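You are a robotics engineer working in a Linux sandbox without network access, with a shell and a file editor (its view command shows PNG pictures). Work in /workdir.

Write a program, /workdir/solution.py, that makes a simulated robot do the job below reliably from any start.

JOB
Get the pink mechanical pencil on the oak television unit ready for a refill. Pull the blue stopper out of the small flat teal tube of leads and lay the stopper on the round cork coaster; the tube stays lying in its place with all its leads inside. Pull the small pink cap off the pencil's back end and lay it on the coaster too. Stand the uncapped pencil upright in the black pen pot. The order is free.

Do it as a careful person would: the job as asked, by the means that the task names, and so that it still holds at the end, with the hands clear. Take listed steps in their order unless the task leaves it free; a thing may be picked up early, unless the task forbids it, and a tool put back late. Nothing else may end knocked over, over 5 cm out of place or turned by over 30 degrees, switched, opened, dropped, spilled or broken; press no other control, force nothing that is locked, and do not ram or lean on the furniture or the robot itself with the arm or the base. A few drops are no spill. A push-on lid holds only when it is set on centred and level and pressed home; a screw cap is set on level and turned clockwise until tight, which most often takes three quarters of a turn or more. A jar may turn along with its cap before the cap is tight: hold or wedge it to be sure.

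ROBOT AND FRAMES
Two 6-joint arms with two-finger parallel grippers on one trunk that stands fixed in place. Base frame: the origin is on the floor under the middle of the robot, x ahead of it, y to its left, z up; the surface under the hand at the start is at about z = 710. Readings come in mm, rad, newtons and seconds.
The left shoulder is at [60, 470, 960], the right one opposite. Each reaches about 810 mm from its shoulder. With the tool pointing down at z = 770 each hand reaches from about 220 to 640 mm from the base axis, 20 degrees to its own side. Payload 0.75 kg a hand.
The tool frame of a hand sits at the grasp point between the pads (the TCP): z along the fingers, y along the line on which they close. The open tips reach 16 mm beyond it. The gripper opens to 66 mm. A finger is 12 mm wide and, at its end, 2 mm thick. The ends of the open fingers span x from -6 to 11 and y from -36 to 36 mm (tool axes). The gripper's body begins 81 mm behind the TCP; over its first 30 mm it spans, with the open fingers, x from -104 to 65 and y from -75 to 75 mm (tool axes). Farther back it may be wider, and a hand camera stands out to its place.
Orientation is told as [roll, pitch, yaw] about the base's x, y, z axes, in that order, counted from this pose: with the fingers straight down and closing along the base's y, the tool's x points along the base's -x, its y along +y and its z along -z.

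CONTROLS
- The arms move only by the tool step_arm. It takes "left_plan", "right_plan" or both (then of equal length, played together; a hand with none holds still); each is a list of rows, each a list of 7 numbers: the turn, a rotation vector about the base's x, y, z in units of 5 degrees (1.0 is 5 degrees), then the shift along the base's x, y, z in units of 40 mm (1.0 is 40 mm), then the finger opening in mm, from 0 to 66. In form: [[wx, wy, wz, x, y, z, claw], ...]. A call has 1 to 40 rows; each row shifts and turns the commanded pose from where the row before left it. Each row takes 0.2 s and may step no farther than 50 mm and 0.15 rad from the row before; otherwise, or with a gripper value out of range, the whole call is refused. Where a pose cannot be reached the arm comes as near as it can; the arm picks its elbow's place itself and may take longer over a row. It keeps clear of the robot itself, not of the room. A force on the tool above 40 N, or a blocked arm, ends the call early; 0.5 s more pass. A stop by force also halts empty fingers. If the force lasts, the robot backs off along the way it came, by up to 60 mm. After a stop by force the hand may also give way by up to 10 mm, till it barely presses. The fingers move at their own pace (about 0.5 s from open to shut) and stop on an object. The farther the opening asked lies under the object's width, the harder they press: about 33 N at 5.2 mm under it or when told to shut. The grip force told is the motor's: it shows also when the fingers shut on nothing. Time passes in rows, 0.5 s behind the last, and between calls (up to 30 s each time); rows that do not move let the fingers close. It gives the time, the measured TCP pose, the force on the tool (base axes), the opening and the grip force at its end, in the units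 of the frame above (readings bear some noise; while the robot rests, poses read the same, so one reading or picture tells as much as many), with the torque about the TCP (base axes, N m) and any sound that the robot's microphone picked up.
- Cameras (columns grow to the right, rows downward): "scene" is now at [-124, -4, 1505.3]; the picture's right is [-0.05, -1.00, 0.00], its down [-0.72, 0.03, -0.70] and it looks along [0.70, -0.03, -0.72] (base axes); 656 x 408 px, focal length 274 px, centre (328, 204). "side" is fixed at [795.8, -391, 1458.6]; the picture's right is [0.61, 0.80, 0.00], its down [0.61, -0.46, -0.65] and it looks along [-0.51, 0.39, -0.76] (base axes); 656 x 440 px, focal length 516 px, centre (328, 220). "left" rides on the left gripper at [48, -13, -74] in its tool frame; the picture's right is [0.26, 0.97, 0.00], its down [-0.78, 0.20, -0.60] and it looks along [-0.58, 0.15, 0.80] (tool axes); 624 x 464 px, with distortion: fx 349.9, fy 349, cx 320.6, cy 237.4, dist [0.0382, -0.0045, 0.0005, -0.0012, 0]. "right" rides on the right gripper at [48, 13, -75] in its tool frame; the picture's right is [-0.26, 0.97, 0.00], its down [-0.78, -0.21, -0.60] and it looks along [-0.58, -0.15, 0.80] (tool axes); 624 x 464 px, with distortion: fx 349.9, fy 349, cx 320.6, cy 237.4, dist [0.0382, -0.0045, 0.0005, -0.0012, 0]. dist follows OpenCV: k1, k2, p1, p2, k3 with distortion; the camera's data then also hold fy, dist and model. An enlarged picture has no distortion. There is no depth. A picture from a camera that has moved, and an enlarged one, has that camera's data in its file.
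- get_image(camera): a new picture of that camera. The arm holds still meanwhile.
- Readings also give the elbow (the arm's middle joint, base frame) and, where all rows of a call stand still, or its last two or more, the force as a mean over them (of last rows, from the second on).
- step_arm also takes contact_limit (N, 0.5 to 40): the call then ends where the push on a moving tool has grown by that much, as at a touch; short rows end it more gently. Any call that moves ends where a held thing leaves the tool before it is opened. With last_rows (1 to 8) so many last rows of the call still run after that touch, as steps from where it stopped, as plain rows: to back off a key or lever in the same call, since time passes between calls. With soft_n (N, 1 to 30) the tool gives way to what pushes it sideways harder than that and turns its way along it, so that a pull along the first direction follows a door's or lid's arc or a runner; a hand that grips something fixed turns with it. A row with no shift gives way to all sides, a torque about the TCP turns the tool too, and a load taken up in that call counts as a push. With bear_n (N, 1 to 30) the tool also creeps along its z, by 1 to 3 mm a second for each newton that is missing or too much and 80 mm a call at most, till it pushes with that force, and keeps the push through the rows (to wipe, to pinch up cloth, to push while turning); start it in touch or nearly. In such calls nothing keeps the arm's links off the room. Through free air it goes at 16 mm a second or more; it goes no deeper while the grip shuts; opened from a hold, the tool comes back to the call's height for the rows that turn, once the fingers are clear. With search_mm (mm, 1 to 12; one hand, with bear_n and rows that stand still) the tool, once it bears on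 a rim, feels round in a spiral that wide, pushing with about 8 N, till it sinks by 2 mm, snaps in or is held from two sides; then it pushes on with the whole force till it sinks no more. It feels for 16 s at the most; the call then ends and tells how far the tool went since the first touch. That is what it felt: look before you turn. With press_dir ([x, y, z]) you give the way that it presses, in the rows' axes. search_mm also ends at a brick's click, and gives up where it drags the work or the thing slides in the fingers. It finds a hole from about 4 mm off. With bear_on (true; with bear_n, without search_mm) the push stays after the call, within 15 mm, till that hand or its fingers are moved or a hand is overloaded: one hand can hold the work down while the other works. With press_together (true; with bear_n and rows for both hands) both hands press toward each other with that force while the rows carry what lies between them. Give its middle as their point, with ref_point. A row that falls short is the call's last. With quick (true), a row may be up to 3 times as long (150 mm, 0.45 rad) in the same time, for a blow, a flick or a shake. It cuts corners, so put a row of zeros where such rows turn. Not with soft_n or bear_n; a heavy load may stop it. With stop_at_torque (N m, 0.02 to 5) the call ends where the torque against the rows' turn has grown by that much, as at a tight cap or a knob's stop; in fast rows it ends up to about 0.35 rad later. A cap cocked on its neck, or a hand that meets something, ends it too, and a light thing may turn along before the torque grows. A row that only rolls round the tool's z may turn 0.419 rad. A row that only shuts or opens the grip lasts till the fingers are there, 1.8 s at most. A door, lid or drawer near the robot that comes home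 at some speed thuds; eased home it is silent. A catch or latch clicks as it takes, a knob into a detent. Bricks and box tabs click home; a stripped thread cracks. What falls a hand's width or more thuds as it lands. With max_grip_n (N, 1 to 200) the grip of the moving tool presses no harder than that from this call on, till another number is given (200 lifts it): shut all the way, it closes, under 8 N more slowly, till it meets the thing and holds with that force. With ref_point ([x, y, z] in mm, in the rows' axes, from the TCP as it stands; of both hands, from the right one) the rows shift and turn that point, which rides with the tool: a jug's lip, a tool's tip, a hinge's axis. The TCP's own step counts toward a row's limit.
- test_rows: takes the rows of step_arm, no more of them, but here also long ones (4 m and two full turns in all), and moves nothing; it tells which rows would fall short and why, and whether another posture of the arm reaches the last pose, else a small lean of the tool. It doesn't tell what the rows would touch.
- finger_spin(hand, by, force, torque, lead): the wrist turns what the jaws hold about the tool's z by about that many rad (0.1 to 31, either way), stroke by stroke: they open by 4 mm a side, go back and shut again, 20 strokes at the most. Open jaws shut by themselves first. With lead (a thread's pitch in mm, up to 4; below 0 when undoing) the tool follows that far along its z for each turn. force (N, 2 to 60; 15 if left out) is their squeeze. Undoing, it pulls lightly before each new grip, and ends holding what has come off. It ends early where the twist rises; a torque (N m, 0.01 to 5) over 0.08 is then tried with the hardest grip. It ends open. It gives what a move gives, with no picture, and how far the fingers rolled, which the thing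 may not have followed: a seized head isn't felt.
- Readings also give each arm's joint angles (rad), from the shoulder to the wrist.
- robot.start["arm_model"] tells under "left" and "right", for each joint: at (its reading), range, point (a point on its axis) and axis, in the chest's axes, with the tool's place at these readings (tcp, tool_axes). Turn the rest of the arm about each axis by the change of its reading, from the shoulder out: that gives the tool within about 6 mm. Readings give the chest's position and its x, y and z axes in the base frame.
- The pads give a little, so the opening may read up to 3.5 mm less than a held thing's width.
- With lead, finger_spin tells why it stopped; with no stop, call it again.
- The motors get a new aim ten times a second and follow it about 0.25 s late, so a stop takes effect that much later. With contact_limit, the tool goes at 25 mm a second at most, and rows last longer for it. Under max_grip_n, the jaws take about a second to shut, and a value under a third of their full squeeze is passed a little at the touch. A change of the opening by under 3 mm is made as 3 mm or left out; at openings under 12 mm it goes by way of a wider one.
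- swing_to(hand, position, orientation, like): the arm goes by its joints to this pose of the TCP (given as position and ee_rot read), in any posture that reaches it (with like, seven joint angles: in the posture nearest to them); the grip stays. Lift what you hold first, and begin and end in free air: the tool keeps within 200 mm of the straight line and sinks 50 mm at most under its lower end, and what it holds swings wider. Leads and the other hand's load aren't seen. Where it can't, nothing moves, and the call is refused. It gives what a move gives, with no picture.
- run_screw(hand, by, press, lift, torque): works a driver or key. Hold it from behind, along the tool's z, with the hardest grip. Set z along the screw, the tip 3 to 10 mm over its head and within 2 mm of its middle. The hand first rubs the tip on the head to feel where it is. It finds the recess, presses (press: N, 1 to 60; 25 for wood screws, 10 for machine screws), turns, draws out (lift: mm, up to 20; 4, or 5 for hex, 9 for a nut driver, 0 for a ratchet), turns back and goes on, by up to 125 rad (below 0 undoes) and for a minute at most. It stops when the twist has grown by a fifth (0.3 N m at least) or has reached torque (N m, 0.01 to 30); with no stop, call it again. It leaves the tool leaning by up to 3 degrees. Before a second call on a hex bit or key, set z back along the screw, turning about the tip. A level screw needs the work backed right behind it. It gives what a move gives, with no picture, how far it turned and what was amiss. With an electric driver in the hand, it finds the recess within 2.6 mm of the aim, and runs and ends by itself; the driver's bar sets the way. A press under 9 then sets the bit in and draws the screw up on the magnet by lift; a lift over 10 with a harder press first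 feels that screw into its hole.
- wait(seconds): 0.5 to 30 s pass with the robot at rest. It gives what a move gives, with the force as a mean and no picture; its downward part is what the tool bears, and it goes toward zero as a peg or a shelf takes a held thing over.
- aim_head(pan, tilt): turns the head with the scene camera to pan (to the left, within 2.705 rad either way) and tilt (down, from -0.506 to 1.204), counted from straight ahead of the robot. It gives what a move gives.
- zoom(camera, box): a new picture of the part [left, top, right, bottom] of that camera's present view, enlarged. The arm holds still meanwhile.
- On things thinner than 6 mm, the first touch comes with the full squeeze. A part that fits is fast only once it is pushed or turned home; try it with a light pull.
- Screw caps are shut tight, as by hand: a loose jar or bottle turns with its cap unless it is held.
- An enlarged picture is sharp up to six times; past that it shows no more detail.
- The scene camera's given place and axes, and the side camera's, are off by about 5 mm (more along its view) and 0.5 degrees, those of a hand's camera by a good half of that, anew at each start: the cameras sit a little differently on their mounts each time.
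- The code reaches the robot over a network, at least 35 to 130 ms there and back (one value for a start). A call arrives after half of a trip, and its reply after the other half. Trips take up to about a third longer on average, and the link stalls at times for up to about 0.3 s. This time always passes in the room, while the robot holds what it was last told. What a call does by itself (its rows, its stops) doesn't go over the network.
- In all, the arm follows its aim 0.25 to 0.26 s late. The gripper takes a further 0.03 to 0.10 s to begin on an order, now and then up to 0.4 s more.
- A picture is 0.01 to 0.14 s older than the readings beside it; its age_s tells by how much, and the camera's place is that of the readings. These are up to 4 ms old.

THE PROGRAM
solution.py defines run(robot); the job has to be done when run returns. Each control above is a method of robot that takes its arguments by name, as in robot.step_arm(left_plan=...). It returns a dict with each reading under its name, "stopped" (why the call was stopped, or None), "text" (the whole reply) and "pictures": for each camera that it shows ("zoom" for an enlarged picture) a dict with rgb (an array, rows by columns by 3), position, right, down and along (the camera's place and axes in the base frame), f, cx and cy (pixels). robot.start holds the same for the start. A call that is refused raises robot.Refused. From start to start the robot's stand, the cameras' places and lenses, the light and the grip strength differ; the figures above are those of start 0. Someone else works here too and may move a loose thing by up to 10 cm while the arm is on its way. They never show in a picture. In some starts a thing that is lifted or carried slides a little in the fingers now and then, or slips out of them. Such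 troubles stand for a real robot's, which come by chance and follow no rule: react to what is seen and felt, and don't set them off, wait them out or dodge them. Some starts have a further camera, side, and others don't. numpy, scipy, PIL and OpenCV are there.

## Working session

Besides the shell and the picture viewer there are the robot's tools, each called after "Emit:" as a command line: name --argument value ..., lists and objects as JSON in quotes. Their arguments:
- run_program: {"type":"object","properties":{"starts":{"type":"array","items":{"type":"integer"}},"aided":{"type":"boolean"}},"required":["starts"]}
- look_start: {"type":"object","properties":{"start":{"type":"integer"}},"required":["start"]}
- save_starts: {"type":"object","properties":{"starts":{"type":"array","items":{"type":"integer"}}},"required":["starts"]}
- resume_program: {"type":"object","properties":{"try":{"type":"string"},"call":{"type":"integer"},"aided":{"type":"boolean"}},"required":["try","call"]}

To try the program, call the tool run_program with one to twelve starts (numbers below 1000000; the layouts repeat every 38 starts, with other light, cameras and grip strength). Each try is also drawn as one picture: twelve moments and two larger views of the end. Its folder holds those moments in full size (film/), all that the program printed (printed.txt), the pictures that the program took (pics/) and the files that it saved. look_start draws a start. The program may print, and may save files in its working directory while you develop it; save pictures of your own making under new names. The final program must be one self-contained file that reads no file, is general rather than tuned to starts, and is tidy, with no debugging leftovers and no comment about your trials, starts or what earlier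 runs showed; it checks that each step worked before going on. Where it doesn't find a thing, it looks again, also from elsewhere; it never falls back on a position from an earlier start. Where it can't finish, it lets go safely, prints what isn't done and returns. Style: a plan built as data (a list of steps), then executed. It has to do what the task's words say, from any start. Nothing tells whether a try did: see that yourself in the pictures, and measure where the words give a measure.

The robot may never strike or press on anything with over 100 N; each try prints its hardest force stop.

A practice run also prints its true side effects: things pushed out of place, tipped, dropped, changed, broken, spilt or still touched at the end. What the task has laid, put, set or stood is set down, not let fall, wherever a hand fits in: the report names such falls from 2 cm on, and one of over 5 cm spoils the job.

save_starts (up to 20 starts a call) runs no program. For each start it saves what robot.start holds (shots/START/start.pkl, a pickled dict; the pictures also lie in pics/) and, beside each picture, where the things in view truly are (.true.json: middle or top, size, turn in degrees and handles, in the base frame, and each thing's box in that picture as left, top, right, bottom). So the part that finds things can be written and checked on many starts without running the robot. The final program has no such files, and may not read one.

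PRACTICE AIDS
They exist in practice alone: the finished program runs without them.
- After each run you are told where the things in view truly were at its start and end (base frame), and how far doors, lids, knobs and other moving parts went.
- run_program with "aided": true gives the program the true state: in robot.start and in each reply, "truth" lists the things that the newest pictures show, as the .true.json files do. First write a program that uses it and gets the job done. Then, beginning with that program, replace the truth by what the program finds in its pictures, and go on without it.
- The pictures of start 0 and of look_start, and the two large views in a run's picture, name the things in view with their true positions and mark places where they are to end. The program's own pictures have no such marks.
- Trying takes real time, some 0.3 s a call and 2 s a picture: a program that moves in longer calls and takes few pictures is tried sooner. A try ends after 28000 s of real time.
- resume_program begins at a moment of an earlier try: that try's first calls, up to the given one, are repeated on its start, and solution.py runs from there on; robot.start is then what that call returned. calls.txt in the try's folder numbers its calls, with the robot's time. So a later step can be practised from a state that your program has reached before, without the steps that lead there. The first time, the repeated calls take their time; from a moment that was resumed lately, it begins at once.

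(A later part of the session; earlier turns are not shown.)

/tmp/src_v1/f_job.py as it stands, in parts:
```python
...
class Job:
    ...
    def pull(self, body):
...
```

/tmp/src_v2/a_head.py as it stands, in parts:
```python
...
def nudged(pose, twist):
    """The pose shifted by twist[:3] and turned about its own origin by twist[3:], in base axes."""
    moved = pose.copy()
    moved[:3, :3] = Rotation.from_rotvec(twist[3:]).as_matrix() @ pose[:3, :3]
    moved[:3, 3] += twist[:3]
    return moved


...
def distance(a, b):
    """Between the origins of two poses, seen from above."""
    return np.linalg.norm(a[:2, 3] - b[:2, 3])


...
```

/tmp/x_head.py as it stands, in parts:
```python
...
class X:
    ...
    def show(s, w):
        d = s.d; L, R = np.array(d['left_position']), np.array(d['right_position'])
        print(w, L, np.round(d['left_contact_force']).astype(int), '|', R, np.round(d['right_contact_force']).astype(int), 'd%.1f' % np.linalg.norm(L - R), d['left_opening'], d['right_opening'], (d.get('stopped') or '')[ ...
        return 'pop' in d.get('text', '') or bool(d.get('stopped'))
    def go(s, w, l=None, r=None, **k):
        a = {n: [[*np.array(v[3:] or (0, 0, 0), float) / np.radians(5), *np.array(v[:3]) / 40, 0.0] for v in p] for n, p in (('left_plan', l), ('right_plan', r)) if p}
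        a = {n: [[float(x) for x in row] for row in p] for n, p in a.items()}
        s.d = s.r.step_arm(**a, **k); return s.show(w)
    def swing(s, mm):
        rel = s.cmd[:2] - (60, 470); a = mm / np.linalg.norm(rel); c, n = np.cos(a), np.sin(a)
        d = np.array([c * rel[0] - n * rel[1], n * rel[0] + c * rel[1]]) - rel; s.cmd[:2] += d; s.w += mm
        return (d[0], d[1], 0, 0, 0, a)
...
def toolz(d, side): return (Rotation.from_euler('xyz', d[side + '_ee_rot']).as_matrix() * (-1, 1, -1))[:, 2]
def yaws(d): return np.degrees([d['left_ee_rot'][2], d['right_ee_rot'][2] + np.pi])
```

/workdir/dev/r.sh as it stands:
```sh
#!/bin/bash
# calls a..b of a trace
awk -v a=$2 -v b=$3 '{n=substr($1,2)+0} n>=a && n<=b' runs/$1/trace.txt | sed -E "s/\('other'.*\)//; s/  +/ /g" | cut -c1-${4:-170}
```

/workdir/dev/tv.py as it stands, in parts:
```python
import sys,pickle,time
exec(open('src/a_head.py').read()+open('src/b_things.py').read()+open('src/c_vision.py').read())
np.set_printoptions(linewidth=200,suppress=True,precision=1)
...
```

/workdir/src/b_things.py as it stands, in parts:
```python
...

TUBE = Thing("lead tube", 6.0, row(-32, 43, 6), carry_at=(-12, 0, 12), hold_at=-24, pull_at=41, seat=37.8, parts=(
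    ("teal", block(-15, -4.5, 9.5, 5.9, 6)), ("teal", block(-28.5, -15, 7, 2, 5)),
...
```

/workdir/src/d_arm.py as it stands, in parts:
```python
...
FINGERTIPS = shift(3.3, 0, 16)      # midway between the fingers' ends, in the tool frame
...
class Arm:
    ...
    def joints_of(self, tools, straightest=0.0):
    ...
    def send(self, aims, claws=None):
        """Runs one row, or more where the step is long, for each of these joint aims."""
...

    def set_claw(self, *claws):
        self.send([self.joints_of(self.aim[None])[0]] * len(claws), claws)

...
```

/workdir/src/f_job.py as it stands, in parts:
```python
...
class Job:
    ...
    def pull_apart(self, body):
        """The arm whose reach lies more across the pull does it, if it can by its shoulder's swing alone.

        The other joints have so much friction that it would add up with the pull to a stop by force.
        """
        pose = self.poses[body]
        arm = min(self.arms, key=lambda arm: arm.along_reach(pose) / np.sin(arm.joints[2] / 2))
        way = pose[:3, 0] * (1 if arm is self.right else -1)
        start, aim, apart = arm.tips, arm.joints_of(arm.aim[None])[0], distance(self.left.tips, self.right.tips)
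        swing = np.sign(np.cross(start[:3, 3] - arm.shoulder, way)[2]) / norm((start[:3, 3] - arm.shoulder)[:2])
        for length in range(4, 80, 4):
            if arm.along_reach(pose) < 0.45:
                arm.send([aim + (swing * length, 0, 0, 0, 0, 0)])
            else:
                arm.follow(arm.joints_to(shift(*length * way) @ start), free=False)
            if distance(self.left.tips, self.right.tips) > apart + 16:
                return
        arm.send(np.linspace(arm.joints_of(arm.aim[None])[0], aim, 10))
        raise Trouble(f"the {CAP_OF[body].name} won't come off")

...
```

```bash
cd /workdir && cat > dev/pulls3.py <<'E'
import glob,re,sys,numpy as np
num=lambda s:[float(x) for x in re.findall(r'-?\d+\.?\d*',s)]
w=lambda a:(a+180)%360-180
for f in sorted(glob.glob('runs/%s/trace.txt'%sys.argv[1])):
    L=open(f).read().split('\n')
    for i,l in enumerate(L):
        if ' PULL lead' in l:
            e=[(j,x) for j,x in enumerate(L) if j>i and ('heard: pop' in x or 'TROUBLE' in x)]
            if not e: continue
            j,e=e[0]; n=4*(int(e.split()[0][1:])-int(l.split()[0][1:]))
            p=[x for x in L[i:j] if '   pull' in x]
            if not p: continue
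            loc=num([x for x in L[:i] if ' locate ' in x][-1])[2:6]
            s=''
            for x in (p[0],p[min(len(p)-1,6)]):
                a,b=[num(t) for t in re.findall(r'\(.*?\)',x)]
                h=np.radians(a[3]); d=np.array(b[:2])-a[:2]
                s+=' | al%.1f lat%.1f dz%.1f dyaw%.1f lineL%.1f'%(d@[np.cos(h),np.sin(h)],d@[-np.sin(h),np.cos(h)],b[2]-a[2],w(b[3]-180-a[3]),w(np.degrees(np.arctan2(d[1],d[0]))-a[3]))
            a0=num(re.findall(r'\(.*?\)',p[0])[0]); b0=num(re.findall(r'\(.*?\)',p[0])[1])
            print(f[5:-10].replace('start',''),'%s%d'%('pop' if 'pop' in e else 'slip' if 'left the' in e else 'NO',n),'tube-L %.1f R-tube %.1f'%(w(loc[3]-a0[3]),w(b0[3]-180-loc[3])),s,re.findall(r'o\d+\.\d',p[0]),[x for x in L[:i] if 'TAKE left' in x][-1].split(' [')[0].split()[-1],[x for x in L[:i] if 'TAKE right' in x][-1].split(' [')[0].split()[-1])
E
python3 dev/pulls3.py '01[13]*'
```

```text
011_40 pop32 tube-L -0.5 R-tube 0.1  | al62.1 lat-0.2 dz0.0 dyaw-0.4 lineL-0.2 | al62.2 lat-0.5 dz0.3 dyaw-1.5 lineL-0.5 ['o11.0', 'o11.0'] l28 l34
011_41 pop40 tube-L 0.5 R-tube -0.7  | al60.6 lat-1.6 dz2.0 dyaw-0.2 lineL-1.5 | al61.0 lat-1.2 dz2.2 dyaw-1.0 lineL-1.1 ['o11.3', 'o11.3'] l21 l34
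011_42 NO84 tube-L -0.1 R-tube 0.1  | al60.9 lat-0.9 dz0.5 dyaw0.0 lineL-0.9 | al60.8 lat-0.9 dz1.2 dyaw-0.8 lineL-0.8 ['o11.1', 'o11.1'] l28 l34
011_42 NO88 tube-L 0.4 R-tube -0.1  | al61.2 lat-0.5 dz0.4 dyaw0.3 lineL-0.5 | al61.5 lat-0.7 dz1.1 dyaw-0.5 lineL-0.6 ['o11.1', 'o10.9'] l28 l34
011_42 NO88 tube-L 0.1 R-tube -0.3  | al61.9 lat-0.1 dz0.4 dyaw-0.2 lineL-0.1 | al61.5 lat-0.5 dz1.1 dyaw-1.0 lineL-0.5 ['o11.1', 'o10.9'] l28 l34
011_42 NO88 tube-L 0.0 R-tube -0.1  | al62.3 lat-0.1 dz0.4 dyaw-0.1 lineL-0.0 | al62.3 lat-0.1 dz0.3 dyaw-0.9 lineL-0.1 ['o11.1', 'o10.9'] l28 l34
011_43 NO80 tube-L -1.9 R-tube -180.0  | al53.2 lat-0.2 dz2.6 dyaw178.1 lineL-0.3 | al52.3 lat-1.0 dz3.7 dyaw177.3 lineL-1.1 ['o11.2', 'o11.2'] l21 l-50
011_43 NO84 tube-L -0.2 R-tube -179.7  | al56.7 lat-0.0 dz-0.2 dyaw-179.9 lineL-0.0 | al56.7 lat-0.2 dz0.8 dyaw179.0 lineL-0.2 ['o11.2', 'o11.2'] l28 l-43
011_43 pop36 tube-L -1.0 R-tube 180.0  | al61.8 lat0.1 dz0.3 dyaw179.0 lineL0.1 | al61.9 lat-0.1 dz1.9 dyaw177.7 lineL-0.1 ['o11.2', 'o11.2'] l28 l-43
011_44 pop36 tube-L 0.4 R-tube 0.0  | al61.1 lat0.7 dz0.6 dyaw0.4 lineL0.6 | al61.2 lat0.0 dz0.6 dyaw-0.8 lineL0.0 ['o11.0', 'o10.9'] l21 l34
011_45 pop44 tube-L 0.0 R-tube 0.3  | al61.5 lat0.4 dz0.0 dyaw0.3 lineL0.4 | al61.6 lat0.3 dz0.5 dyaw-0.8 lineL0.3 ['o11.0', 'o11.0'] l21 l34
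013_40 pop36 tube-L -0.4 R-tube -0.5  | al63.2 lat0.3 dz0.8 dyaw-0.9 lineL0.3 | al63.4 lat-0.2 dz1.6 dyaw-1.7 lineL-0.1 ['o11.0', 'o11.0'] l28 l34
013_42 NO80 tube-L 0.0 R-tube -0.2  | al64.4 lat-1.1 dz0.6 dyaw-0.2 lineL-0.9 | al64.5 lat-0.7 dz2.0 dyaw-1.1 lineL-0.6 ['o11.1', 'o10.9'] l21 l34
013_42 NO80 tube-L 0.6 R-tube -0.2  | al63.8 lat-0.2 dz0.4 dyaw0.4 lineL-0.2 | al63.8 lat-0.1 dz1.2 dyaw-0.4 lineL-0.1 ['o11.1', 'o10.9'] l28 l34
013_42 NO80 tube-L 0.4 R-tube 0.0  | al62.5 lat-0.6 dz1.0 dyaw0.4 lineL-0.6 | al62.7 lat-0.5 dz1.7 dyaw-0.7 lineL-0.4 ['o11.1', 'o10.9'] l28 l34
013_42 NO80 tube-L -0.1 R-tube 0.1  | al63.0 lat-0.3 dz0.3 dyaw0.0 lineL-0.3 | al63.2 lat-0.2 dz1.1 dyaw-0.8 lineL-0.2 ['o11.1', 'o10.9'] l28 l34
013_42 NO80 tube-L -0.1 R-tube -0.1  | al63.6 lat0.0 dz0.5 dyaw-0.2 lineL0.0 | al63.8 lat-0.2 dz1.4 dyaw-0.7 lineL-0.2 ['o11.1', 'o10.9'] l28 l34
013_43 pop36 tube-L -0.1 R-tube -0.3  | al65.4 lat0.1 dz1.5 dyaw-0.4 lineL0.1 | al65.1 lat-0.5 dz2.3 dyaw-1.8 lineL-0.4 ['o11.2', 'o10.8'] l21 l34
013_44 pop36 tube-L -0.6 R-tube -0.3  | al64.2 lat0.2 dz-1.0 dyaw-0.9 lineL0.2 | al64.3 lat-0.0 dz0.1 dyaw-1.8 lineL-0.0 ['o11.0', 'o10.9'] l21 l34
013_48 pop40 tube-L 0.6 R-tube -0.3  | al63.9 lat1.0 dz1.7 dyaw0.3 lineL0.9 | al64.5 lat1.1 dz2.6 dyaw-0.5 lineL1.0 ['o11.1', 'o10.9'] l28 l34
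013_49 pop36 tube-L -0.1 R-tube 0.3  | al64.4 lat0.6 dz2.3 dyaw0.2 lineL0.5 | al64.5 lat0.3 dz3.9 dyaw-1.2 lineL0.2 ['o10.9', 'o10.9'] l21 l34
```

```bash
cd /workdir && dev/r.sh 013_start42 84 101 175; cat runs/019_start42/solution.py | tail -12
```

```text
#84 r n1 F (405.3,97.3,823.9,40.3°) miss [-0.8 0.3 0.6] [-0. -0. 0.1]° sag [ 4 22 -16 4 49 -3] w20 F [2 6 0] o 66.0 t140
#86 claw r [66.] -> 66.0 0.1 (406.0,97.3,824.1,40.3°)
#87 r n3 F (404.4,96.6,799.6,40.3°) miss [-1.7 -0.6 0.9] [-0. 0.2 0.1]° sag [ 5 16 -9 7 48 -5] w20 F [ -9 -18 0] o 66.0 t143
#88 r n3 F (406.7,96.8,773.4,40.1°) miss [ 0.6 -0.2 0.1] [ 0.2 -0. 0. ]° sag [ 3 15 -7 8 43 -6] w20 F [-4 -8 0] o 66.0 t145
#89 align cc 0.89
#89 learn r [ 5. -0.5 -1.1] [-0.4 0.8 0.1]° sd [0.2 0.4 0.2]
#89 locate 0.90 (437.6,123.6,710.0,-140.1°) moved (-0.2,-0.1,0.0,-0.2°)
#90 r n2 F (406.6,95.5,752.1,40.2°) miss [-2.3 -1.3 -3.3] [-0.3 0.4 0.2]° sag [ 4 16 -2 17 41 -14] w20 F [ -6 -11 0] o 66.0 t147
#91 r n2 F (406.7,96.2,738.1,40.1°) miss [ 0.6 -1.1 -0.2] [-0.1 -0.1 0. ]° sag [ 2 14 1 11 38 -12] w20 F [ 1 0 -1] o 66.0 t149
#92 align cc 0.78
#92 learn r [ 0.1 0.5 -0.5] [-0.2 0.2 -0. ]° sd [0.3 0.5 0.3]
#92 locate 0.81 (437.5,123.6,710.0,-140.1°) moved (0.0,0.0,0.0,-0.0°)
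#93 claw r [30.] -> 29.9 0.0 (406.9,96.5,737.9,39.8°)
#94 r n2 F (405.6,97.5,720.1,39.9°) miss [-0.5 0.2 -1.2] [-0.2 0.3 0. ]° sag [ 2 17 -5 24 43 -24] w20 F [ 0 3 -2] o 29.9 t152
#95 r n1 F (406.1,99.1,715.9,40.0°) miss [-0. 1.8 2.6] [ 0.5 -0.1 0.3]° sag [ 2 13 -2 28 35 -28] w20 F [0 1 0] o 29.9 t153
#96 r n1 F (406.8,97.8,715.9,39.7°) miss [0.8 0.5 2.6] [ 0.1 -0.2 -0.2]° sag [ 3 9 -3 20 38 -19] w20 F [-1 -4 2] o 29.9 t154
#97 r n1 F (406.7,98.5,715.9,40.0°) miss [0.6 1.2 2.6] [ 0.3 -0.3 0. ]° sag [ 3 6 -3 13 35 -14] w20 F [-1 -3 3] o 30.3 t156
#98 locate 0.66 (437.6,123.5,710.0,-140.1°) moved (0.0,0.1,0.0,-0.0°)
#99 claw r [18. 14. 10. 0. 0.] -> 10.9 33.0 (407.1,97.9,715.7,39.7°)
#99 PULL lead tube 0.13 0.95
#100 pull (457.2,138.5,715.1,-140.1°) [ 4 -3 6] o11.1 (407.1,98.0,715.7,39.7°) [2 4 3] o10.9 d64.4
#101 pull (457.4,138.6,715.1,-140.0°) [ 5 -7 5] o11.1 (407.3,98.0,715.7,39.8°) [2 2 3] o10.9 d64.4
        rel = s.cmd[:2] - (60, 470); a = mm / np.linalg.norm(rel); c, n = np.cos(a), np.sin(a)
        d = np.array([c * rel[0] - n * rel[1], n * rel[0] + c * rel[1]]) - rel; s.cmd[:2] += d; s.w += mm
        return (d[0], d[1], 0, 0, 0, a)
def run(robot):
    x = X(robot)
    x.go('w56', l=[x.swing(8) for i in range(7)])
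    ax = np.array([.77, .64, 0]); lat = np.array([-.64, .77, 0]); up = np.array([0, 0, 1.])
    tip = list(16 * np.array([.43, .36, -.83]))
    for name, a in (('yaw', up), ('pitch', lat), ('roll', ax)):
        for deg in (10, -20, 10):
            n = abs(deg) // 5
            if x.go('%s %d' % (name, deg), r=[(0, 0, 0, *(a * np.radians(deg) / n))] * n + [(0, 0, 0)], ref_point=[float(v) for v in tip]): return
```

View /workdir/runs/017_start42/z.png

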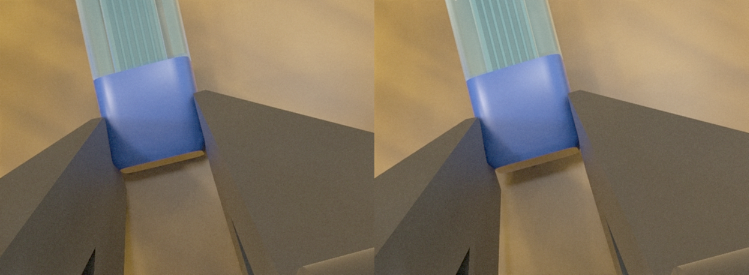

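```bash
cd /workdir && tail -14 runs/017_start42/solution.py; tail -8 runs/018_start42/solution.py; ls runs/01[5-8]_start42/ runs/01[5-8]_start42/pics | head -60
```

```text
import cv2
def run(robot):
    x = X(robot); ims = []
    def claw(c, n=3): x.d = robot.step_arm(right_plan=[[0, 0, 0, 0, 0, 0, c]] * n)
    def pic(): ims.append(robot.zoom(camera='right', box=[258, 115, 412, 225])['pictures']['zoom']['rgb'])
    claw(18); p0 = np.array(x.d['right_position'])
    for i in range(12):
        x.d = robot.step_arm(right_plan=[[0, 0, 0, -.77 / 40, -.64 / 40, 0, 18]] * 2)
        m = (np.array(x.d['right_position']) - p0)
        if m[:2] @ (-.77, -.64) > 1.5: break
    claw(10); claw(0); print(np.array(x.d['right_position']) - p0); x.show('shut'); pic()
    for i in range(30):
        if x.go('w%d' % (x.w + 8), l=[x.swing(8)]) or x.w > 75: break
    pic(); im = np.hstack(ims); cv2.imwrite('z.png', cv2.resize((255 * (im[..., ::-1] / 255.) ** 0.6).astype(np.uint8), None, fx=.6, fy=.6))
    x.go('w64', l=[x.swing(8) for i in range(8)])
    for extra in (16, 24, 32, 40, 48):
        rows = [x.swing(extra), x.swing(0.0), x.swing(-extra)]
        if x.go('tug %d' % extra, l=rows):
            print(x.d['text'][:400] if x.d.get('stopped') else '')
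            if 'pop' in x.d['text']: break
            x.cmd = np.array(x.d['left_position'], float); x.w = 0
            x.go('w64', l=[x.swing(8) for i in range(8)])
runs/015_start42/:
calls.txt
film
film.png
pics
printed.txt
solution.py
z.png

runs/015_start42/pics:
125_right.json
125_right.png
126_zoom.json
126_zoom.png
127_left.json
127_left.png
128_scene.json
128_scene.png
129_zoom.json
129_zoom.png
130_side.json
130_side.png
131_zoom.json
131_zoom.png

runs/016_start42/:
calls.txt
film
film.png
pics
printed.txt
solution.py
z.png

runs/016_start42/pics:
125_right.json
125_right.png
126_zoom.json
126_zoom.png
127_left.json
127_left.png
128_scene.json
128_scene.png
129_side.json
129_side.png
130_zoom.json
130_zoom.png

runs/017_start42/:
calls.txt
film
film.png
pics
printed.txt
solution.py
z.png

runs/017_start42/pics:
132_zoom.json
132_zoom.png
```

```bash
cd /workdir && grep -E "^(w[0-9]|tug)" runs/018_start42/printed.txt | cut -c1-200; grep -E "^stopped" runs/018_start42/printed.txt | cut -c1-400; grep -h "blocked" runs/013_start42/trace.txt runs/011_start42/trace.txt | head -3 | cut -c1-400
```

```text
w64 [452.7 144.8 728.9] [-14 -23   5] | [388.9  86.3 727.4] [ 7  5 -2] d86.6 11.1 10.9  
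tug 16 [452.8 145.2 728.7] [-13 -23   4] | [389.1  86.5 727.7] [ 8  6 -3] d86.6 11.1 10.9  
tug 24 [453.1 145.5 728.5] [-2  0  0] | [389.4  86.7 727.9] [ 0 -3  1] d86.7 11.1 10.9 stopped in row 3 (left hand): the arm was blocked; the commanded pose  
w64 [456.8 149.4 730.8] [ -8 -27   1] | [394.1  88.1 731.8] [ 6  6 -4] d87.7 11.1 11.1  
tug 32 [457.3 149.2 731.1] [-2  0  0] | [395.1  87.9 732. ] [-2 -5  0] d87.3 11.1 11.1 stopped in row 3 (left hand): the force on the tool passed its limit a 
w64 [460.5 153.5 733.3] [-23 -19   4] | [399.4  89.6 735.7] [ 6  6 -4] d88.4 11.1 11.1  
tug 40 [460.4 153.4 733.5] [-4  2  0] | [399.4  89.7 735.8] [-1 -3  0] d88.2 11.1 11.1 stopped in row 3 (left hand): the force on the tool passed its limit a 
w64 [495.3 204.7 733.8] [-2  2  1] | [401.1  90.4 737.4] [-1  0 -1] d148.2 11.1 0.3 stopped in row 8 (right hand): the held thing left the tool; the comma 
tug 48 [496.2 206.2 733.9] [ 3 -1  0] | [401.   90.5 737.4] [-1 -2  0] d149.9 11.1 0.3  
#114 STOPPED stopped in row 1 (left hand): the arm was blocked; the commanded pose is now the measured one
#114 TEXT stopped in row 1 (left hand): the arm was blocked; the commanded pose is now the measured one
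#114 TROUBLE stopped in row 1 (left hand): the arm was blocked; the commanded pose is now the measured one
```

```bash
cd /workdir && cat /tmp/x_head.py > solution.py && cat >> solution.py <<'E'
def run(robot):
    x = X(robot); z = toolz(x.d, 'right')
    x.go('w68', l=[x.swing(68/8) for i in range(8)])
    for deg in (-3, 6, -9, 12, -15, 18, -21, 24):
        r = x.go('roll %d' % deg, r=[(0, 0, 0, *(z * np.radians(deg/2)))] * 2)
        print(yaws(x.d), x.d['right_torque'])
        if r: return
E
```

```text
(no output)
```

Emit:
resume_program --try "013_start42" --call 99 --aided true

```text
start 42: the program ran to its end; ended at 170 s after 9 calls; force stops 0; side effects: lead tube was pushed out of place; lead tube is still touched; picture: runs/025_start42/film.png
truly, at the start (base frame, mm): lead tube middle [415.0, 120.0, 713.0], turned -90.0 degrees; pink pencil button middle [469.0, -129.0, 715.0], slid to -0.0 (shut 0.0, open 3.0); mechanical pencil middle [470.0, -61.0, 716.0], turned 0.0 degrees; pen pot middle [590.0, -150.0, 759.0], turned -90.0 degrees; lead tube cap middle [380.0, 120.0, 713.0], turned -90.0 degrees; fine pencil lead middle [416.0, 118.0, 712.0], turned -90.0 degrees; coaster middle [560.0, 50.0, 713.0], turned -90.0 degrees; pencil cap middle [469.0, -133.0, 715.0], turned 0.0 degrees
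truly, at the end (base frame, mm): lead tube middle [454.0, 155.0, 716.0], turned -41.0 degrees; pink pencil button middle [469.0, -129.0, 715.0], slid to -0.0 (shut 0.0, open 3.0); mechanical pencil middle [470.0, -61.0, 716.0], turned 0.0 degrees; pen pot middle [590.0, -150.0, 759.0], turned -90.0 degrees; fine pencil lead middle [454.0, 151.0, 715.0], turned -40.0 degrees; fine pencil lead middle [451.0, 152.0, 715.0], turned -39.0 degrees; fine pencil lead middle [452.0, 151.0, 715.0], turned -39.0 degrees; fine pencil lead middle [452.0, 149.0, 715.0], turned -39.0 degrees; fine pencil lead middle [451.0, 150.0, 715.0], turned -41.0 degrees; fine pencil lead middle [451.0, 150.0, 715.0], turned -41.0 degrees; lead tube cap middle [432.0, 130.0, 719.0], turned -41.0 degrees; coaster middle [560.0, 50.0, 713.0], turned -90.0 degrees; paper sheet middle [730.0, -54.0, 710.0], its own corners [[621.0, 91.0, 710.0], [629.0, -206.0, 710.0], [838.0, -200.0, 710.0], [831.0, 97.0, 710.0]], 100% lying open
truly, parts that move: pink pencil button slides from 0 (shut) to 3 (open) mm: -0 at the start, -0 to -0 on the way, -0 at the end
w68 [452.5 144.6 728.5] [-15 -24   4] | [388.7  86.2 727.2] [ 6  4 -2] d86.5 11.1 10.9  
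roll -3 [453.3 145.4 728.4] [-17 -22   5] | [389.5  86.4 727.8] [ 9 12 -4] d86.9 11.1 10.9  
[39.2 41. ] [-0.29, -0.06, -0.12]
roll 6 [453.5 145.8 728.4] [-18 -22   5] | [389.4  86.8 728.1] [ 8  5 -2] d87.1 11.1 11.1  
[39.3 35.7] [-0.15, -0.22, 0.25]
roll -9 [453.9 146.  728.3] [-17 -23   6] | [389.9  86.4 728.3] [ 8  7 -3] d87.5 11.1 10.9  
[39.3 44.1] [0.02, -0.01, -0.1]
roll 12 [454.  146.7 728.5] [-17 -21   7] | [389.5  87.  728.9] [ 6  3 -2] d87.9 11.1 11.1  
[39.4 32.1] [0.2, -0.1, 0.32]
roll -15 [455.  147.7 728.5] [-17 -22   5] | [390.7  86.2 729.1] [ 4 -2 -1] d89.0 11.1 11.1  
[39.5 47.3] [0.48, -0.08, 0.11]
roll 18 [455.9 148.6 728.4] [-18 -21   7] | [389.4  88.1 729.6] [10  9 -3] d89.9 11.1 11.2  
[39.8 28.5] [0.03, -0.06, 0.33]
roll -21 [456.7 150.2 728.4] [-18 -19   6] | [391.5  86.  729. ] [11 10 -3] d91.5 11.1 11.1  
[39.9 50.7] [0.32, 0.1, -0.17]
roll 24 [481.8 184.6 728.3] [-1  1  2] | [383.8  87.8 727.7] [-1 -3 -1] d137.7 11.1 0.3 stopped in row 2 (right hand): the held thing left the tool; the comma 
[44.  23.5] [0.28, -0.09, 0.19]
```

```bash
cd /workdir && cat /tmp/x_head.py > solution.py && cat >> solution.py <<'E'
def run(robot):
    x = X(robot)
    x.go('w56', l=[x.swing(8) for i in range(7)])
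    up = np.array([0, 0, 1.]); tip = [float(v) for v in 16 * np.array([.43, .36, -.83])]
    for deg in (10, -5, -5, -3, -3, -3, -3, -3):
        r = x.go('yaw %d' % deg, r=[(0, 0, 0, *(up * np.radians(deg) / 2))] * 2, ref_point=tip)
        print(yaws(x.d), x.d['right_torque'], np.round(np.degrees(x.d['right_ee_rot']), 1))
        if r: return
E
```

```text
(no output)
```

Emit:
resume_program --try "013_start42" --call 99 --aided true

```text
start 42: the program ran to its end; ended at 163 s after 3 calls; force stops 0; side effects: lead tube was pushed out of place; lead tube is still touched; lead tube/cap is still touched; picture: runs/026_start42/film.png
truly, at the start (base frame, mm): lead tube middle [415.0, 120.0, 713.0], turned -90.0 degrees; pink pencil button middle [469.0, -129.0, 715.0], slid to -0.0 (shut 0.0, open 3.0); mechanical pencil middle [470.0, -61.0, 716.0], turned 0.0 degrees; pen pot middle [590.0, -150.0, 759.0], turned -90.0 degrees; lead tube cap middle [380.0, 120.0, 713.0], turned -90.0 degrees; fine pencil lead middle [416.0, 118.0, 712.0], turned -90.0 degrees; coaster middle [560.0, 50.0, 713.0], turned -90.0 degrees; pencil cap middle [469.0, -133.0, 715.0], turned 0.0 degrees
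truly, at the end (base frame, mm): lead tube middle [447.0, 147.0, 713.0], turned -43.0 degrees; pink pencil button middle [469.0, -129.0, 715.0], slid to -0.0 (shut 0.0, open 3.0); mechanical pencil middle [470.0, -61.0, 716.0], turned 0.0 degrees; pen pot middle [590.0, -150.0, 759.0], turned -90.0 degrees; lead tube cap middle [395.0, 95.0, 713.0], turned -47.0 degrees; fine pencil lead middle [446.0, 141.0, 712.0], turned -43.0 degrees; fine pencil lead middle [443.0, 142.0, 712.0], turned -43.0 degrees; fine pencil lead middle [443.0, 140.0, 712.0], turned -43.0 degrees; fine pencil lead middle [443.0, 139.0, 712.0], turned -43.0 degrees; fine pencil lead middle [441.0, 139.0, 712.0], turned -43.0 degrees; fine pencil lead middle [441.0, 138.0, 712.0], turned -43.0 degrees; coaster middle [560.0, 50.0, 713.0], turned -90.0 degrees; paper sheet middle [730.0, -54.0, 710.0], its own corners [[621.0, 91.0, 710.0], [629.0, -206.0, 710.0], [838.0, -200.0, 710.0], [831.0, 97.0, 710.0]], 100% lying open
truly, parts that move: pink pencil button slides from 0 (shut) to 3 (open) mm: -0 at the start, -0 to -0 on the way, -0 at the end
w56 [452.6 144.9 728.6] [ -5 -24   3] | [388.8  86.3 727.4] [ 6  5 -2] d86.6 11.1 10.9  
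yaw 10 [455.4 148.5 728.3] [ -6 -21   5] | [393.2  86.6 725.9] [19 32 -9] d87.8 11.1 11.1  
[40.  46.8] [-0.29, -0.11, -0.24] [  -1.3   35.1 -133.2]
yaw -5 [474.9 174.4 728.2] [ 2 -6  7] | [386.7  84.5 724.6] [ 1 -2  2] d126.0 11.1 10.9  POP
[42.5 43. ] [0.42, -0.09, 0.05] [  -0.8   34.6 -137. ]
```

```bash
cd /workdir && cat /tmp/x_head.py > solution.py && cat >> solution.py <<'E'
def run(robot):
    x = X(robot)
    x.go('w56', l=[x.swing(8) for i in range(7)])
    for i in range(12):
        r = x.go('back', r=[(-.77 * 4, -.64 * 4, -1)])
        if r: return
E
```

```text
(no output)
```

Emit:
resume_program --try "013_start42" --call 99 --aided true

```text
start 42: the program ran to its end; ended at 162 s after 2 calls; force stops 1, the hardest at 40 N; side effects: lead tube is still touched; lead tube/cap is still touched; picture: runs/027_start42/film.png
truly, at the start (base frame, mm): lead tube middle [415.0, 120.0, 713.0], turned -90.0 degrees; pink pencil button middle [469.0, -129.0, 715.0], slid to -0.0 (shut 0.0, open 3.0); mechanical pencil middle [470.0, -61.0, 716.0], turned 0.0 degrees; pen pot middle [590.0, -150.0, 759.0], turned -90.0 degrees; lead tube cap middle [380.0, 120.0, 713.0], turned -90.0 degrees; fine pencil lead middle [416.0, 118.0, 712.0], turned -90.0 degrees; coaster middle [560.0, 50.0, 713.0], turned -90.0 degrees; pencil cap middle [469.0, -133.0, 715.0], turned 0.0 degrees
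truly, at the end (base frame, mm): lead tube middle [423.0, 120.0, 715.0], turned -47.0 degrees; pink pencil button middle [469.0, -129.0, 715.0], slid to -0.0 (shut 0.0, open 3.0); mechanical pencil middle [470.0, -61.0, 716.0], turned 0.0 degrees; pen pot middle [590.0, -150.0, 759.0], turned -90.0 degrees; lead tube cap middle [398.0, 96.0, 716.0], turned -47.0 degrees; fine pencil lead middle [422.0, 123.0, 713.0], turned -47.0 degrees; fine pencil lead middle [426.0, 119.0, 713.0], turned -47.0 degrees; fine pencil lead middle [423.0, 120.0, 713.0], turned -47.0 degrees; fine pencil lead middle [423.0, 118.0, 714.0], turned -47.0 degrees; fine pencil lead middle [421.0, 120.0, 714.0], turned -47.0 degrees; fine pencil lead middle [421.0, 118.0, 714.0], turned -47.0 degrees; coaster middle [560.0, 50.0, 713.0], turned -90.0 degrees; paper sheet middle [730.0, -54.0, 710.0], its own corners [[621.0, 91.0, 710.0], [629.0, -206.0, 710.0], [838.0, -200.0, 710.0], [831.0, 97.0, 710.0]], 100% lying open
truly, parts that move: pink pencil button slides from 0 (shut) to 3 (open) mm: -0 at the start, -0 to -0 on the way, -0 at the end
w56 [452.6 144.9 728.6] [ -5 -24   3] | [388.8  86.3 727.4] [ 6  5 -2] d86.6 11.1 10.9  
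back [452.8 145.3 728.5] [-2  1  0] | [389.2  86.7 726.9] [-1 -1  0] d86.5 11.1 10.9 stopped in row 1 (right hand): the force on the tool passed its limit
```

```bash
cd /workdir && cat /tmp/x_head.py > solution.py && cat >> solution.py <<'E'
def run(robot):
    x = X(robot); z = toolz(x.d, 'right')
    def claw(c, n=3): x.d = robot.step_arm(right_plan=[[0, 0, 0, 0, 0, 0, c]] * n)
    claw(18); x.show('open'); p0 = np.array(x.d['right_position'])
    for i in range(5):
        x.d = robot.step_arm(right_plan=[[0, 0, 0, 0, 0, -1.5 / 40, 18]] * 2); x.show('down')
    x.d = robot.step_arm(right_plan=[[0, 0, 0, 0, 0, 4 / 40, 18]] * 2); x.show('ease')
    claw(10); claw(0); x.show('shut')
    x.go('w56', l=[x.swing(8) for i in range(7)])
    for deg in (-4, -4, 12, 4, -16, -4):
        r = x.go('roll %d' % deg, r=[(0, 0, 0, *(z * np.radians(deg/2)))] * 2)
        print(yaws(x.d), x.d['right_torque'])
        if r: return
E
```

```text
(no output)
```

Emit:
resume_program --try "013_start42" --call 99 --aided true

```text
start 42: the program ran to its end; ended at 177 s after 16 calls; force stops 0; side effects: lead tube is still touched; lead tube/cap is still touched; picture: runs/028_start42/film.png
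truly, at the start (base frame, mm): lead tube middle [415.0, 120.0, 713.0], turned -90.0 degrees; pink pencil button middle [469.0, -129.0, 715.0], slid to -0.0 (shut 0.0, open 3.0); mechanical pencil middle [470.0, -61.0, 716.0], turned 0.0 degrees; pen pot middle [590.0, -150.0, 759.0], turned -90.0 degrees; lead tube cap middle [380.0, 120.0, 713.0], turned -90.0 degrees; fine pencil lead middle [416.0, 118.0, 712.0], turned -90.0 degrees; coaster middle [560.0, 50.0, 713.0], turned -90.0 degrees; pencil cap middle [469.0, -133.0, 715.0], turned 0.0 degrees
truly, at the end (base frame, mm): lead tube middle [426.0, 122.0, 716.0], turned -45.0 degrees; pink pencil button middle [469.0, -129.0, 715.0], slid to -0.0 (shut 0.0, open 3.0); mechanical pencil middle [470.0, -61.0, 716.0], turned 0.0 degrees; pen pot middle [590.0, -150.0, 759.0], turned -90.0 degrees; lead tube cap middle [401.0, 98.0, 718.0], turned -44.0 degrees; fine pencil lead middle [429.0, 122.0, 715.0], turned -45.0 degrees; fine pencil lead middle [425.0, 125.0, 714.0], turned -45.0 degrees; fine pencil lead middle [426.0, 123.0, 715.0], turned -45.0 degrees; fine pencil lead middle [426.0, 121.0, 715.0], turned -45.0 degrees; fine pencil lead middle [424.0, 122.0, 715.0], turned -45.0 degrees; fine pencil lead middle [424.0, 120.0, 715.0], turned -45.0 degrees; coaster middle [560.0, 50.0, 713.0], turned -90.0 degrees; paper sheet middle [730.0, -54.0, 710.0], its own corners [[621.0, 91.0, 710.0], [629.0, -206.0, 710.0], [838.0, -200.0, 710.0], [831.0, 97.0, 710.0]], 100% lying open
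truly, parts that move: pink pencil button slides from 0 (shut) to 3 (open) mm: -0 at the start, -0 to -0 on the way, -0 at the end
open [448.  140.5 728.3] [-2  2  7] | [383.4  85.9 725.2] [ 2  6 -1] d84.6 11.1 17.9  
down [448.  140.5 728.3] [-1  2  6] | [383.1  86.1 725.2] [ -4 -11   6] d84.7 11.1 17.9  
down [448.  140.5 728.3] [-2  1  6] | [383.   86.1 724.8] [ -7 -15   9] d84.8 11.1 17.9  
down [448.  140.5 728.2] [-2  2  7] | [383.1  86.3 724.8] [ -8 -20  13] d84.6 11.1 18.0  
down [448.1 140.5 728.2] [-1  1  7] | [383.2  87.1 724.8] [-12 -26  16] d84.1 11.1 18.2  
down [448.1 140.6 728.2] [-1  1  6] | [383.3  87.5 724.8] [-14 -26  19] d83.8 11.1 18.4  
ease [448.1 140.5 728.2] [-2  2  6] | [383.4  87.6 724.7] [ -8 -14   9] d83.6 11.1 18.4  
shut [448.2 140.6 728.2] [-1  2  7] | [384.5  86.9 724.7] [ -6 -16   8] d83.4 11.1 10.9  
w56 [452.3 144.8 729.1] [-14 -19   5] | [390.   87.7 727.8] [ 3 -4  3] d84.5 11.1 10.9  
roll -4 [453.6 146.6 728.9] [-14 -17   5] | [391.7  88.6 728.7] [10 12 -1] d84.8 11.1 10.9  
[39.2 41.5] [-0.15, 0.12, -0.23]
roll -4 [453.8 147.1 728.8] [-16 -17   6] | [392.7  88.1 728.4] [ 5 -3  0] d84.9 11.1 10.9  
[39.3 46.6] [0.54, -0.2, 0.1]
roll 12 [454.5 148.1 728.6] [-14 -16   6] | [391.8  89.7 729.2] [10  9  0] d85.7 11.1 11.1  
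[39.5 34.6] [-0.26, -0.1, 0.12]
roll 4 [454.7 148.3 728.6] [-15 -17   6] | [391.3  90.2 729.4] [7 7 0] d86.0 11.1 11.1  
[39.5 30.2] [-0.01, -0.23, 0.39]
roll -16 [455.6 149.1 728.6] [-15 -16   6] | [392.7  89.  729. ] [10 10 -3] d87.0 11.1 10.9  
[39.5 46. ] [0.5, -0.17, 0.12]
roll -4 [455.9 149.4 728.6] [-10 -19   6] | [393.6  88.2 728.6] [7 2 1] d87.3 11.1 11.1  
[39.9 50.4] [0.49, -0.13, -0.05]
```

```bash
cd /workdir && python3 - <<'E'
import re
def sub(f,a,b):
    s=open(f).read(); assert s.count(a)==1,(f,a,s.count(a)); open(f,'w').write(s.replace(a,b))
sub('src/b_things.py','pull_at=41,','pull_at=39.5,')
sub('src/d_arm.py','''    def set_claw(self, *claws):''','''    def rock(self, angle):
        """Turns the aim about the upright through the fingertips, and back."""
        tips = self.aim @ FINGERTIPS
        for shares in ((0.5, 1), (0.5, 0)):
            turned = np.array([nudged(tips, (0, 0, 0, 0, 0, share * angle)) for share in shares])
            self.send(self.joints_of(turned @ inverse(FINGERTIPS)))

    def set_claw(self, *claws):''')
sub('src/f_job.py','''        The other joints have so much friction that it would add up with the pull to a stop by force.
''','''        The other joints have so much friction that it would add up with the pull to a stop by force.
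        A cap that sits tight is rocked loose under the pull.
''')
sub('src/f_job.py','''        for length in range(4, 80, 4):
''','''
        def is_apart():
            return distance(self.left.tips, self.right.tips) > apart + 16

        for length in range(4, 76, 4):
''')
sub('src/f_job.py','''            if distance(self.left.tips, self.right.tips) > apart + 16:
                return
''','''            if length in (56, 64, 72) and not is_apart():
                self.right.rock(10 * DEG)
            if is_apart():
                return
''')
E
./build.sh
```

```text
1277 lines
```

Emit:
run_program --starts '[42,50,51,52,53,54,55,56,57,58,59,60]' --aided true

```text
start 42: the program ran to its end; ended at 1179 s after 590 calls; force stops 2, the hardest at 40 N; side effects: none; picture: runs/029_start42/film.png
truly, at the start (base frame, mm): lead tube middle [415.0, 120.0, 713.0], turned -90.0 degrees; pink pencil button middle [469.0, -129.0, 715.0], slid to -0.0 (shut 0.0, open 3.0); mechanical pencil middle [470.0, -61.0, 716.0], turned 0.0 degrees; pen pot middle [590.0, -150.0, 759.0], turned -90.0 degrees; lead tube cap middle [380.0, 120.0, 713.0], turned -90.0 degrees; fine pencil lead middle [416.0, 118.0, 712.0], turned -90.0 degrees; coaster middle [560.0, 50.0, 713.0], turned -90.0 degrees; pencil cap middle [469.0, -133.0, 715.0], turned 0.0 degrees
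truly, at the end (base frame, mm): lead tube middle [413.0, 119.0, 713.0], turned -89.0 degrees; pink pencil button middle [557.0, -136.0, 841.0], slid to -0.0 (shut 0.0, open 3.0); mechanical pencil middle [567.0, -136.0, 774.0], turned 77.0 degrees; pen pot middle [590.0, -150.0, 759.0], turned -90.0 degrees; lead tube cap middle [379.0, 119.0, 713.0], turned -89.0 degrees
truly, parts that move: pink pencil button slides from 0 (shut) to 3 (open) mm: -0 at the start, -0 to -0 on the way, -0 at the end
Trying to pull the stopper out of the tube: stopped in row 2 (right hand): the force on the tool passed its limit at 40 N (the readings are from after the stop); the commanded pose is now the measured one
Trying to pull the stopper out of the tube: stopped in row 2 (right hand): the force on the tool passed its limit at 40 N (the readings are from after the stop); the commanded pose is now the measured one
Trying to pull the stopper out of the tube: the stopper won't come off
Not done, or not seen to be done: pull the stopper out of the tube; lay the stopper on the coaster

start 50: the program ran to its end; ended at 937 s after 430 calls; force stops 0; side effects: none; picture: runs/029_start50/film.png
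truly, at the start (base frame, mm): lead tube middle [415.0, 120.0, 713.0], turned -90.0 degrees; pink pencil button middle [469.0, -129.0, 715.0], slid to -0.0 (shut 0.0, open 3.0); mechanical pencil middle [470.0, -61.0, 716.0], turned 0.0 degrees; pen pot middle [590.0, -150.0, 759.0], turned -90.0 degrees; lead tube cap middle [380.0, 120.0, 713.0], turned -90.0 degrees; fine pencil lead middle [416.0, 118.0, 712.0], turned -90.0 degrees; coaster middle [560.0, 50.0, 713.0], turned -90.0 degrees; pencil cap middle [469.0, -133.0, 715.0], turned 0.0 degrees
truly, at the end (base frame, mm): lead tube middle [414.0, 121.0, 713.0], turned -90.0 degrees; pink pencil button middle [557.0, -140.0, 842.0], slid to -0.0 (shut 0.0, open 3.0); mechanical pencil middle [566.0, -142.0, 774.0], turned 100.0 degrees; pen pot middle [591.0, -150.0, 759.0], turned -90.0 degrees
truly, parts that move: pink pencil button slides from 0 (shut) to 3 (open) mm: -0 at the start, -0 to -0 on the way, -0 at the end; wood door turns from 0 (shut) to 100 (open) degrees: 0 at the start, 0 to 0 on the way, 0 at the end
Done.

start 51: the program ran to its end; ended at 963 s after 445 calls; force stops 0; side effects: none; picture: runs/029_start51/film.png
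truly, at the start (base frame, mm): lead tube middle [465.0, 170.0, 713.0], turned -90.0 degrees; pink pencil button middle [519.0, -79.0, 715.0], slid to -0.0 (shut 0.0, open 3.0); mechanical pencil middle [520.0, -11.0, 716.0], turned 0.0 degrees; pen pot middle [640.0, -100.0, 759.0], turned -90.0 degrees; lead tube cap middle [430.0, 170.0, 713.0], turned -90.0 degrees
truly, at the end (base frame, mm): lead tube middle [463.0, 170.0, 713.0], turned -89.0 degrees; pink pencil button middle [601.0, -102.0, 839.0], slid to -0.0 (shut 0.0, open 3.0); mechanical pencil middle [618.0, -99.0, 773.0], turned 52.0 degrees; pen pot middle [640.0, -100.0, 759.0], turned -90.0 degrees
truly, parts that move: pink pencil button slides from 0 (shut) to 3 (open) mm: -0 at the start, -0 to -0 on the way, -0 at the end; wood door turns from 0 (shut) to 100 (open) degrees: 0 at the start, 0 to 0 on the way, 0 at the end
Trying to lay the stopper on the coaster: stopped in row 5 (left hand): the held thing left the tool; the commanded pose is now the measured one
Done.

start 52: the simulator could not run this start; take another

start 53: the simulator could not run this start; take another

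start 54: the simulator could not run this start; take another

start 55: the simulator could not run this start; take another

start 56: the program ran to its end; ended at 910 s after 437 calls; force stops 0; side effects: none; picture: runs/029_start56/film.png
truly, at the start (base frame, mm): lead tube middle [515.0, 120.0, 713.0], turned -90.0 degrees; pink pencil button middle [569.0, -129.0, 715.0], slid to -0.0 (shut 0.0, open 3.0); mechanical pencil middle [570.0, -61.0, 716.0], turned 0.0 degrees; pen pot middle [690.0, -150.0, 759.0], turned -90.0 degrees; lead tube cap middle [480.0, 120.0, 713.0], turned -90.0 degrees; fine pencil lead middle [514.0, 118.0, 712.0], turned -90.0 degrees; fine pencil lead middle [516.0, 118.0, 712.0], turned -90.0 degrees; coaster middle [660.0, 50.0, 713.0], turned -90.0 degrees
truly, at the end (base frame, mm): lead tube middle [516.0, 121.0, 713.0], turned -91.0 degrees; pink pencil button middle [654.0, -150.0, 842.0], slid to -0.0 (shut 0.0, open 3.0); mechanical pencil middle [663.0, -150.0, 774.0], turned 31.0 degrees; pen pot middle [690.0, -150.0, 759.0], turned -90.0 degrees
truly, parts that move: pink pencil button slides from 0 (shut) to 3 (open) mm: -0 at the start, -0 to -0 on the way, -0 at the end; wood door turns from 0 (shut) to 100 (open) degrees: 0 at the start, 0 to 0 on the way, 0 at the end
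Done.

start 57: the simulator could not run this start; take another

start 58: the simulator could not run this start; take another

start 59: the program ran to its end; ended at 921 s after 425 calls; force stops 0; side effects: none; picture: runs/029_start59/film.png
truly, at the start (base frame, mm): lead tube middle [465.0, 170.0, 713.0], turned -90.0 degrees; pink pencil button middle [519.0, -79.0, 715.0], slid to -0.0 (shut 0.0, open 3.0); mechanical pencil middle [520.0, -11.0, 716.0], turned 0.0 degrees; pen pot middle [640.0, -100.0, 759.0], turned -90.0 degrees; lead tube cap middle [430.0, 170.0, 713.0], turned -90.0 degrees; fine pencil lead middle [466.0, 168.0, 712.0], turned -90.0 degrees; coaster middle [610.0, 100.0, 713.0], turned -90.0 degrees; pencil cap middle [519.0, -83.0, 715.0], turned 0.0 degrees
truly, at the end (base frame, mm): lead tube middle [464.0, 169.0, 713.0], turned -90.0 degrees; pink pencil button middle [607.0, -102.0, 842.0], slid to -0.0 (shut 0.0, open 3.0); mechanical pencil middle [615.0, -100.0, 774.0], turned 156.0 degrees; pen pot middle [641.0, -100.0, 759.0], turned -90.0 degrees
truly, parts that move: pink pencil button slides from 0 (shut) to 3 (open) mm: -0 at the start, -0 to -0 on the way, -0 at the end; wood door turns from 0 (shut) to 100 (open) degrees: 0 at the start, 0 to 0 on the way, 0 at the end
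Done.

start 60: the program ran to its end; ended at 1076 s after 606 calls; force stops 1, the hardest at 40 N; side effects: none; picture: runs/029_start60/film.png
truly, at the start (base frame, mm): lead tube middle [515.0, 120.0, 713.0], turned -90.0 degrees; pink pencil button middle [569.0, -129.0, 715.0], slid to -0.0 (shut 0.0, open 3.0); mechanical pencil middle [570.0, -61.0, 716.0], turned 0.0 degrees; pen pot middle [690.0, -150.0, 759.0], turned -90.0 degrees; lead tube cap middle [480.0, 120.0, 713.0], turned -90.0 degrees
truly, at the end (base frame, mm): lead tube middle [515.0, 120.0, 713.0], turned -90.0 degrees; pink pencil button middle [654.0, -153.0, 842.0], slid to -0.0 (shut 0.0, open 3.0); mechanical pencil middle [662.0, -147.0, 774.0], turned 92.0 degrees; pen pot middle [690.0, -150.0, 759.0], turned -90.0 degrees; lead tube cap middle [481.0, 120.0, 713.0], turned -90.0 degrees
truly, parts that move: pink pencil button slides from 0 (shut) to 3 (open) mm: -0 at the start, -0 to -0 on the way, -0 at the end; wood door turns from 0 (shut) to 100 (open) degrees: 0 at the start, 0 to 0 on the way, 0 at the end
Trying to pull the stopper out of the tube: stopped in row 2 (right hand): the force on the tool passed its limit at 40 N (the readings are from after the stop); the commanded pose is now the measured one
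Trying to pull the stopper out of the tube: stopped in row 2 (right hand): the held thing left the tool; the commanded pose is now the measured one
Trying to pull the stopper out of the tube: stopped in row 1 (right hand): the held thing left the tool; the commanded pose is now the measured one
Not done, or not seen to be done: pull the stopper out of the tube; lay the stopper on the coaster
```

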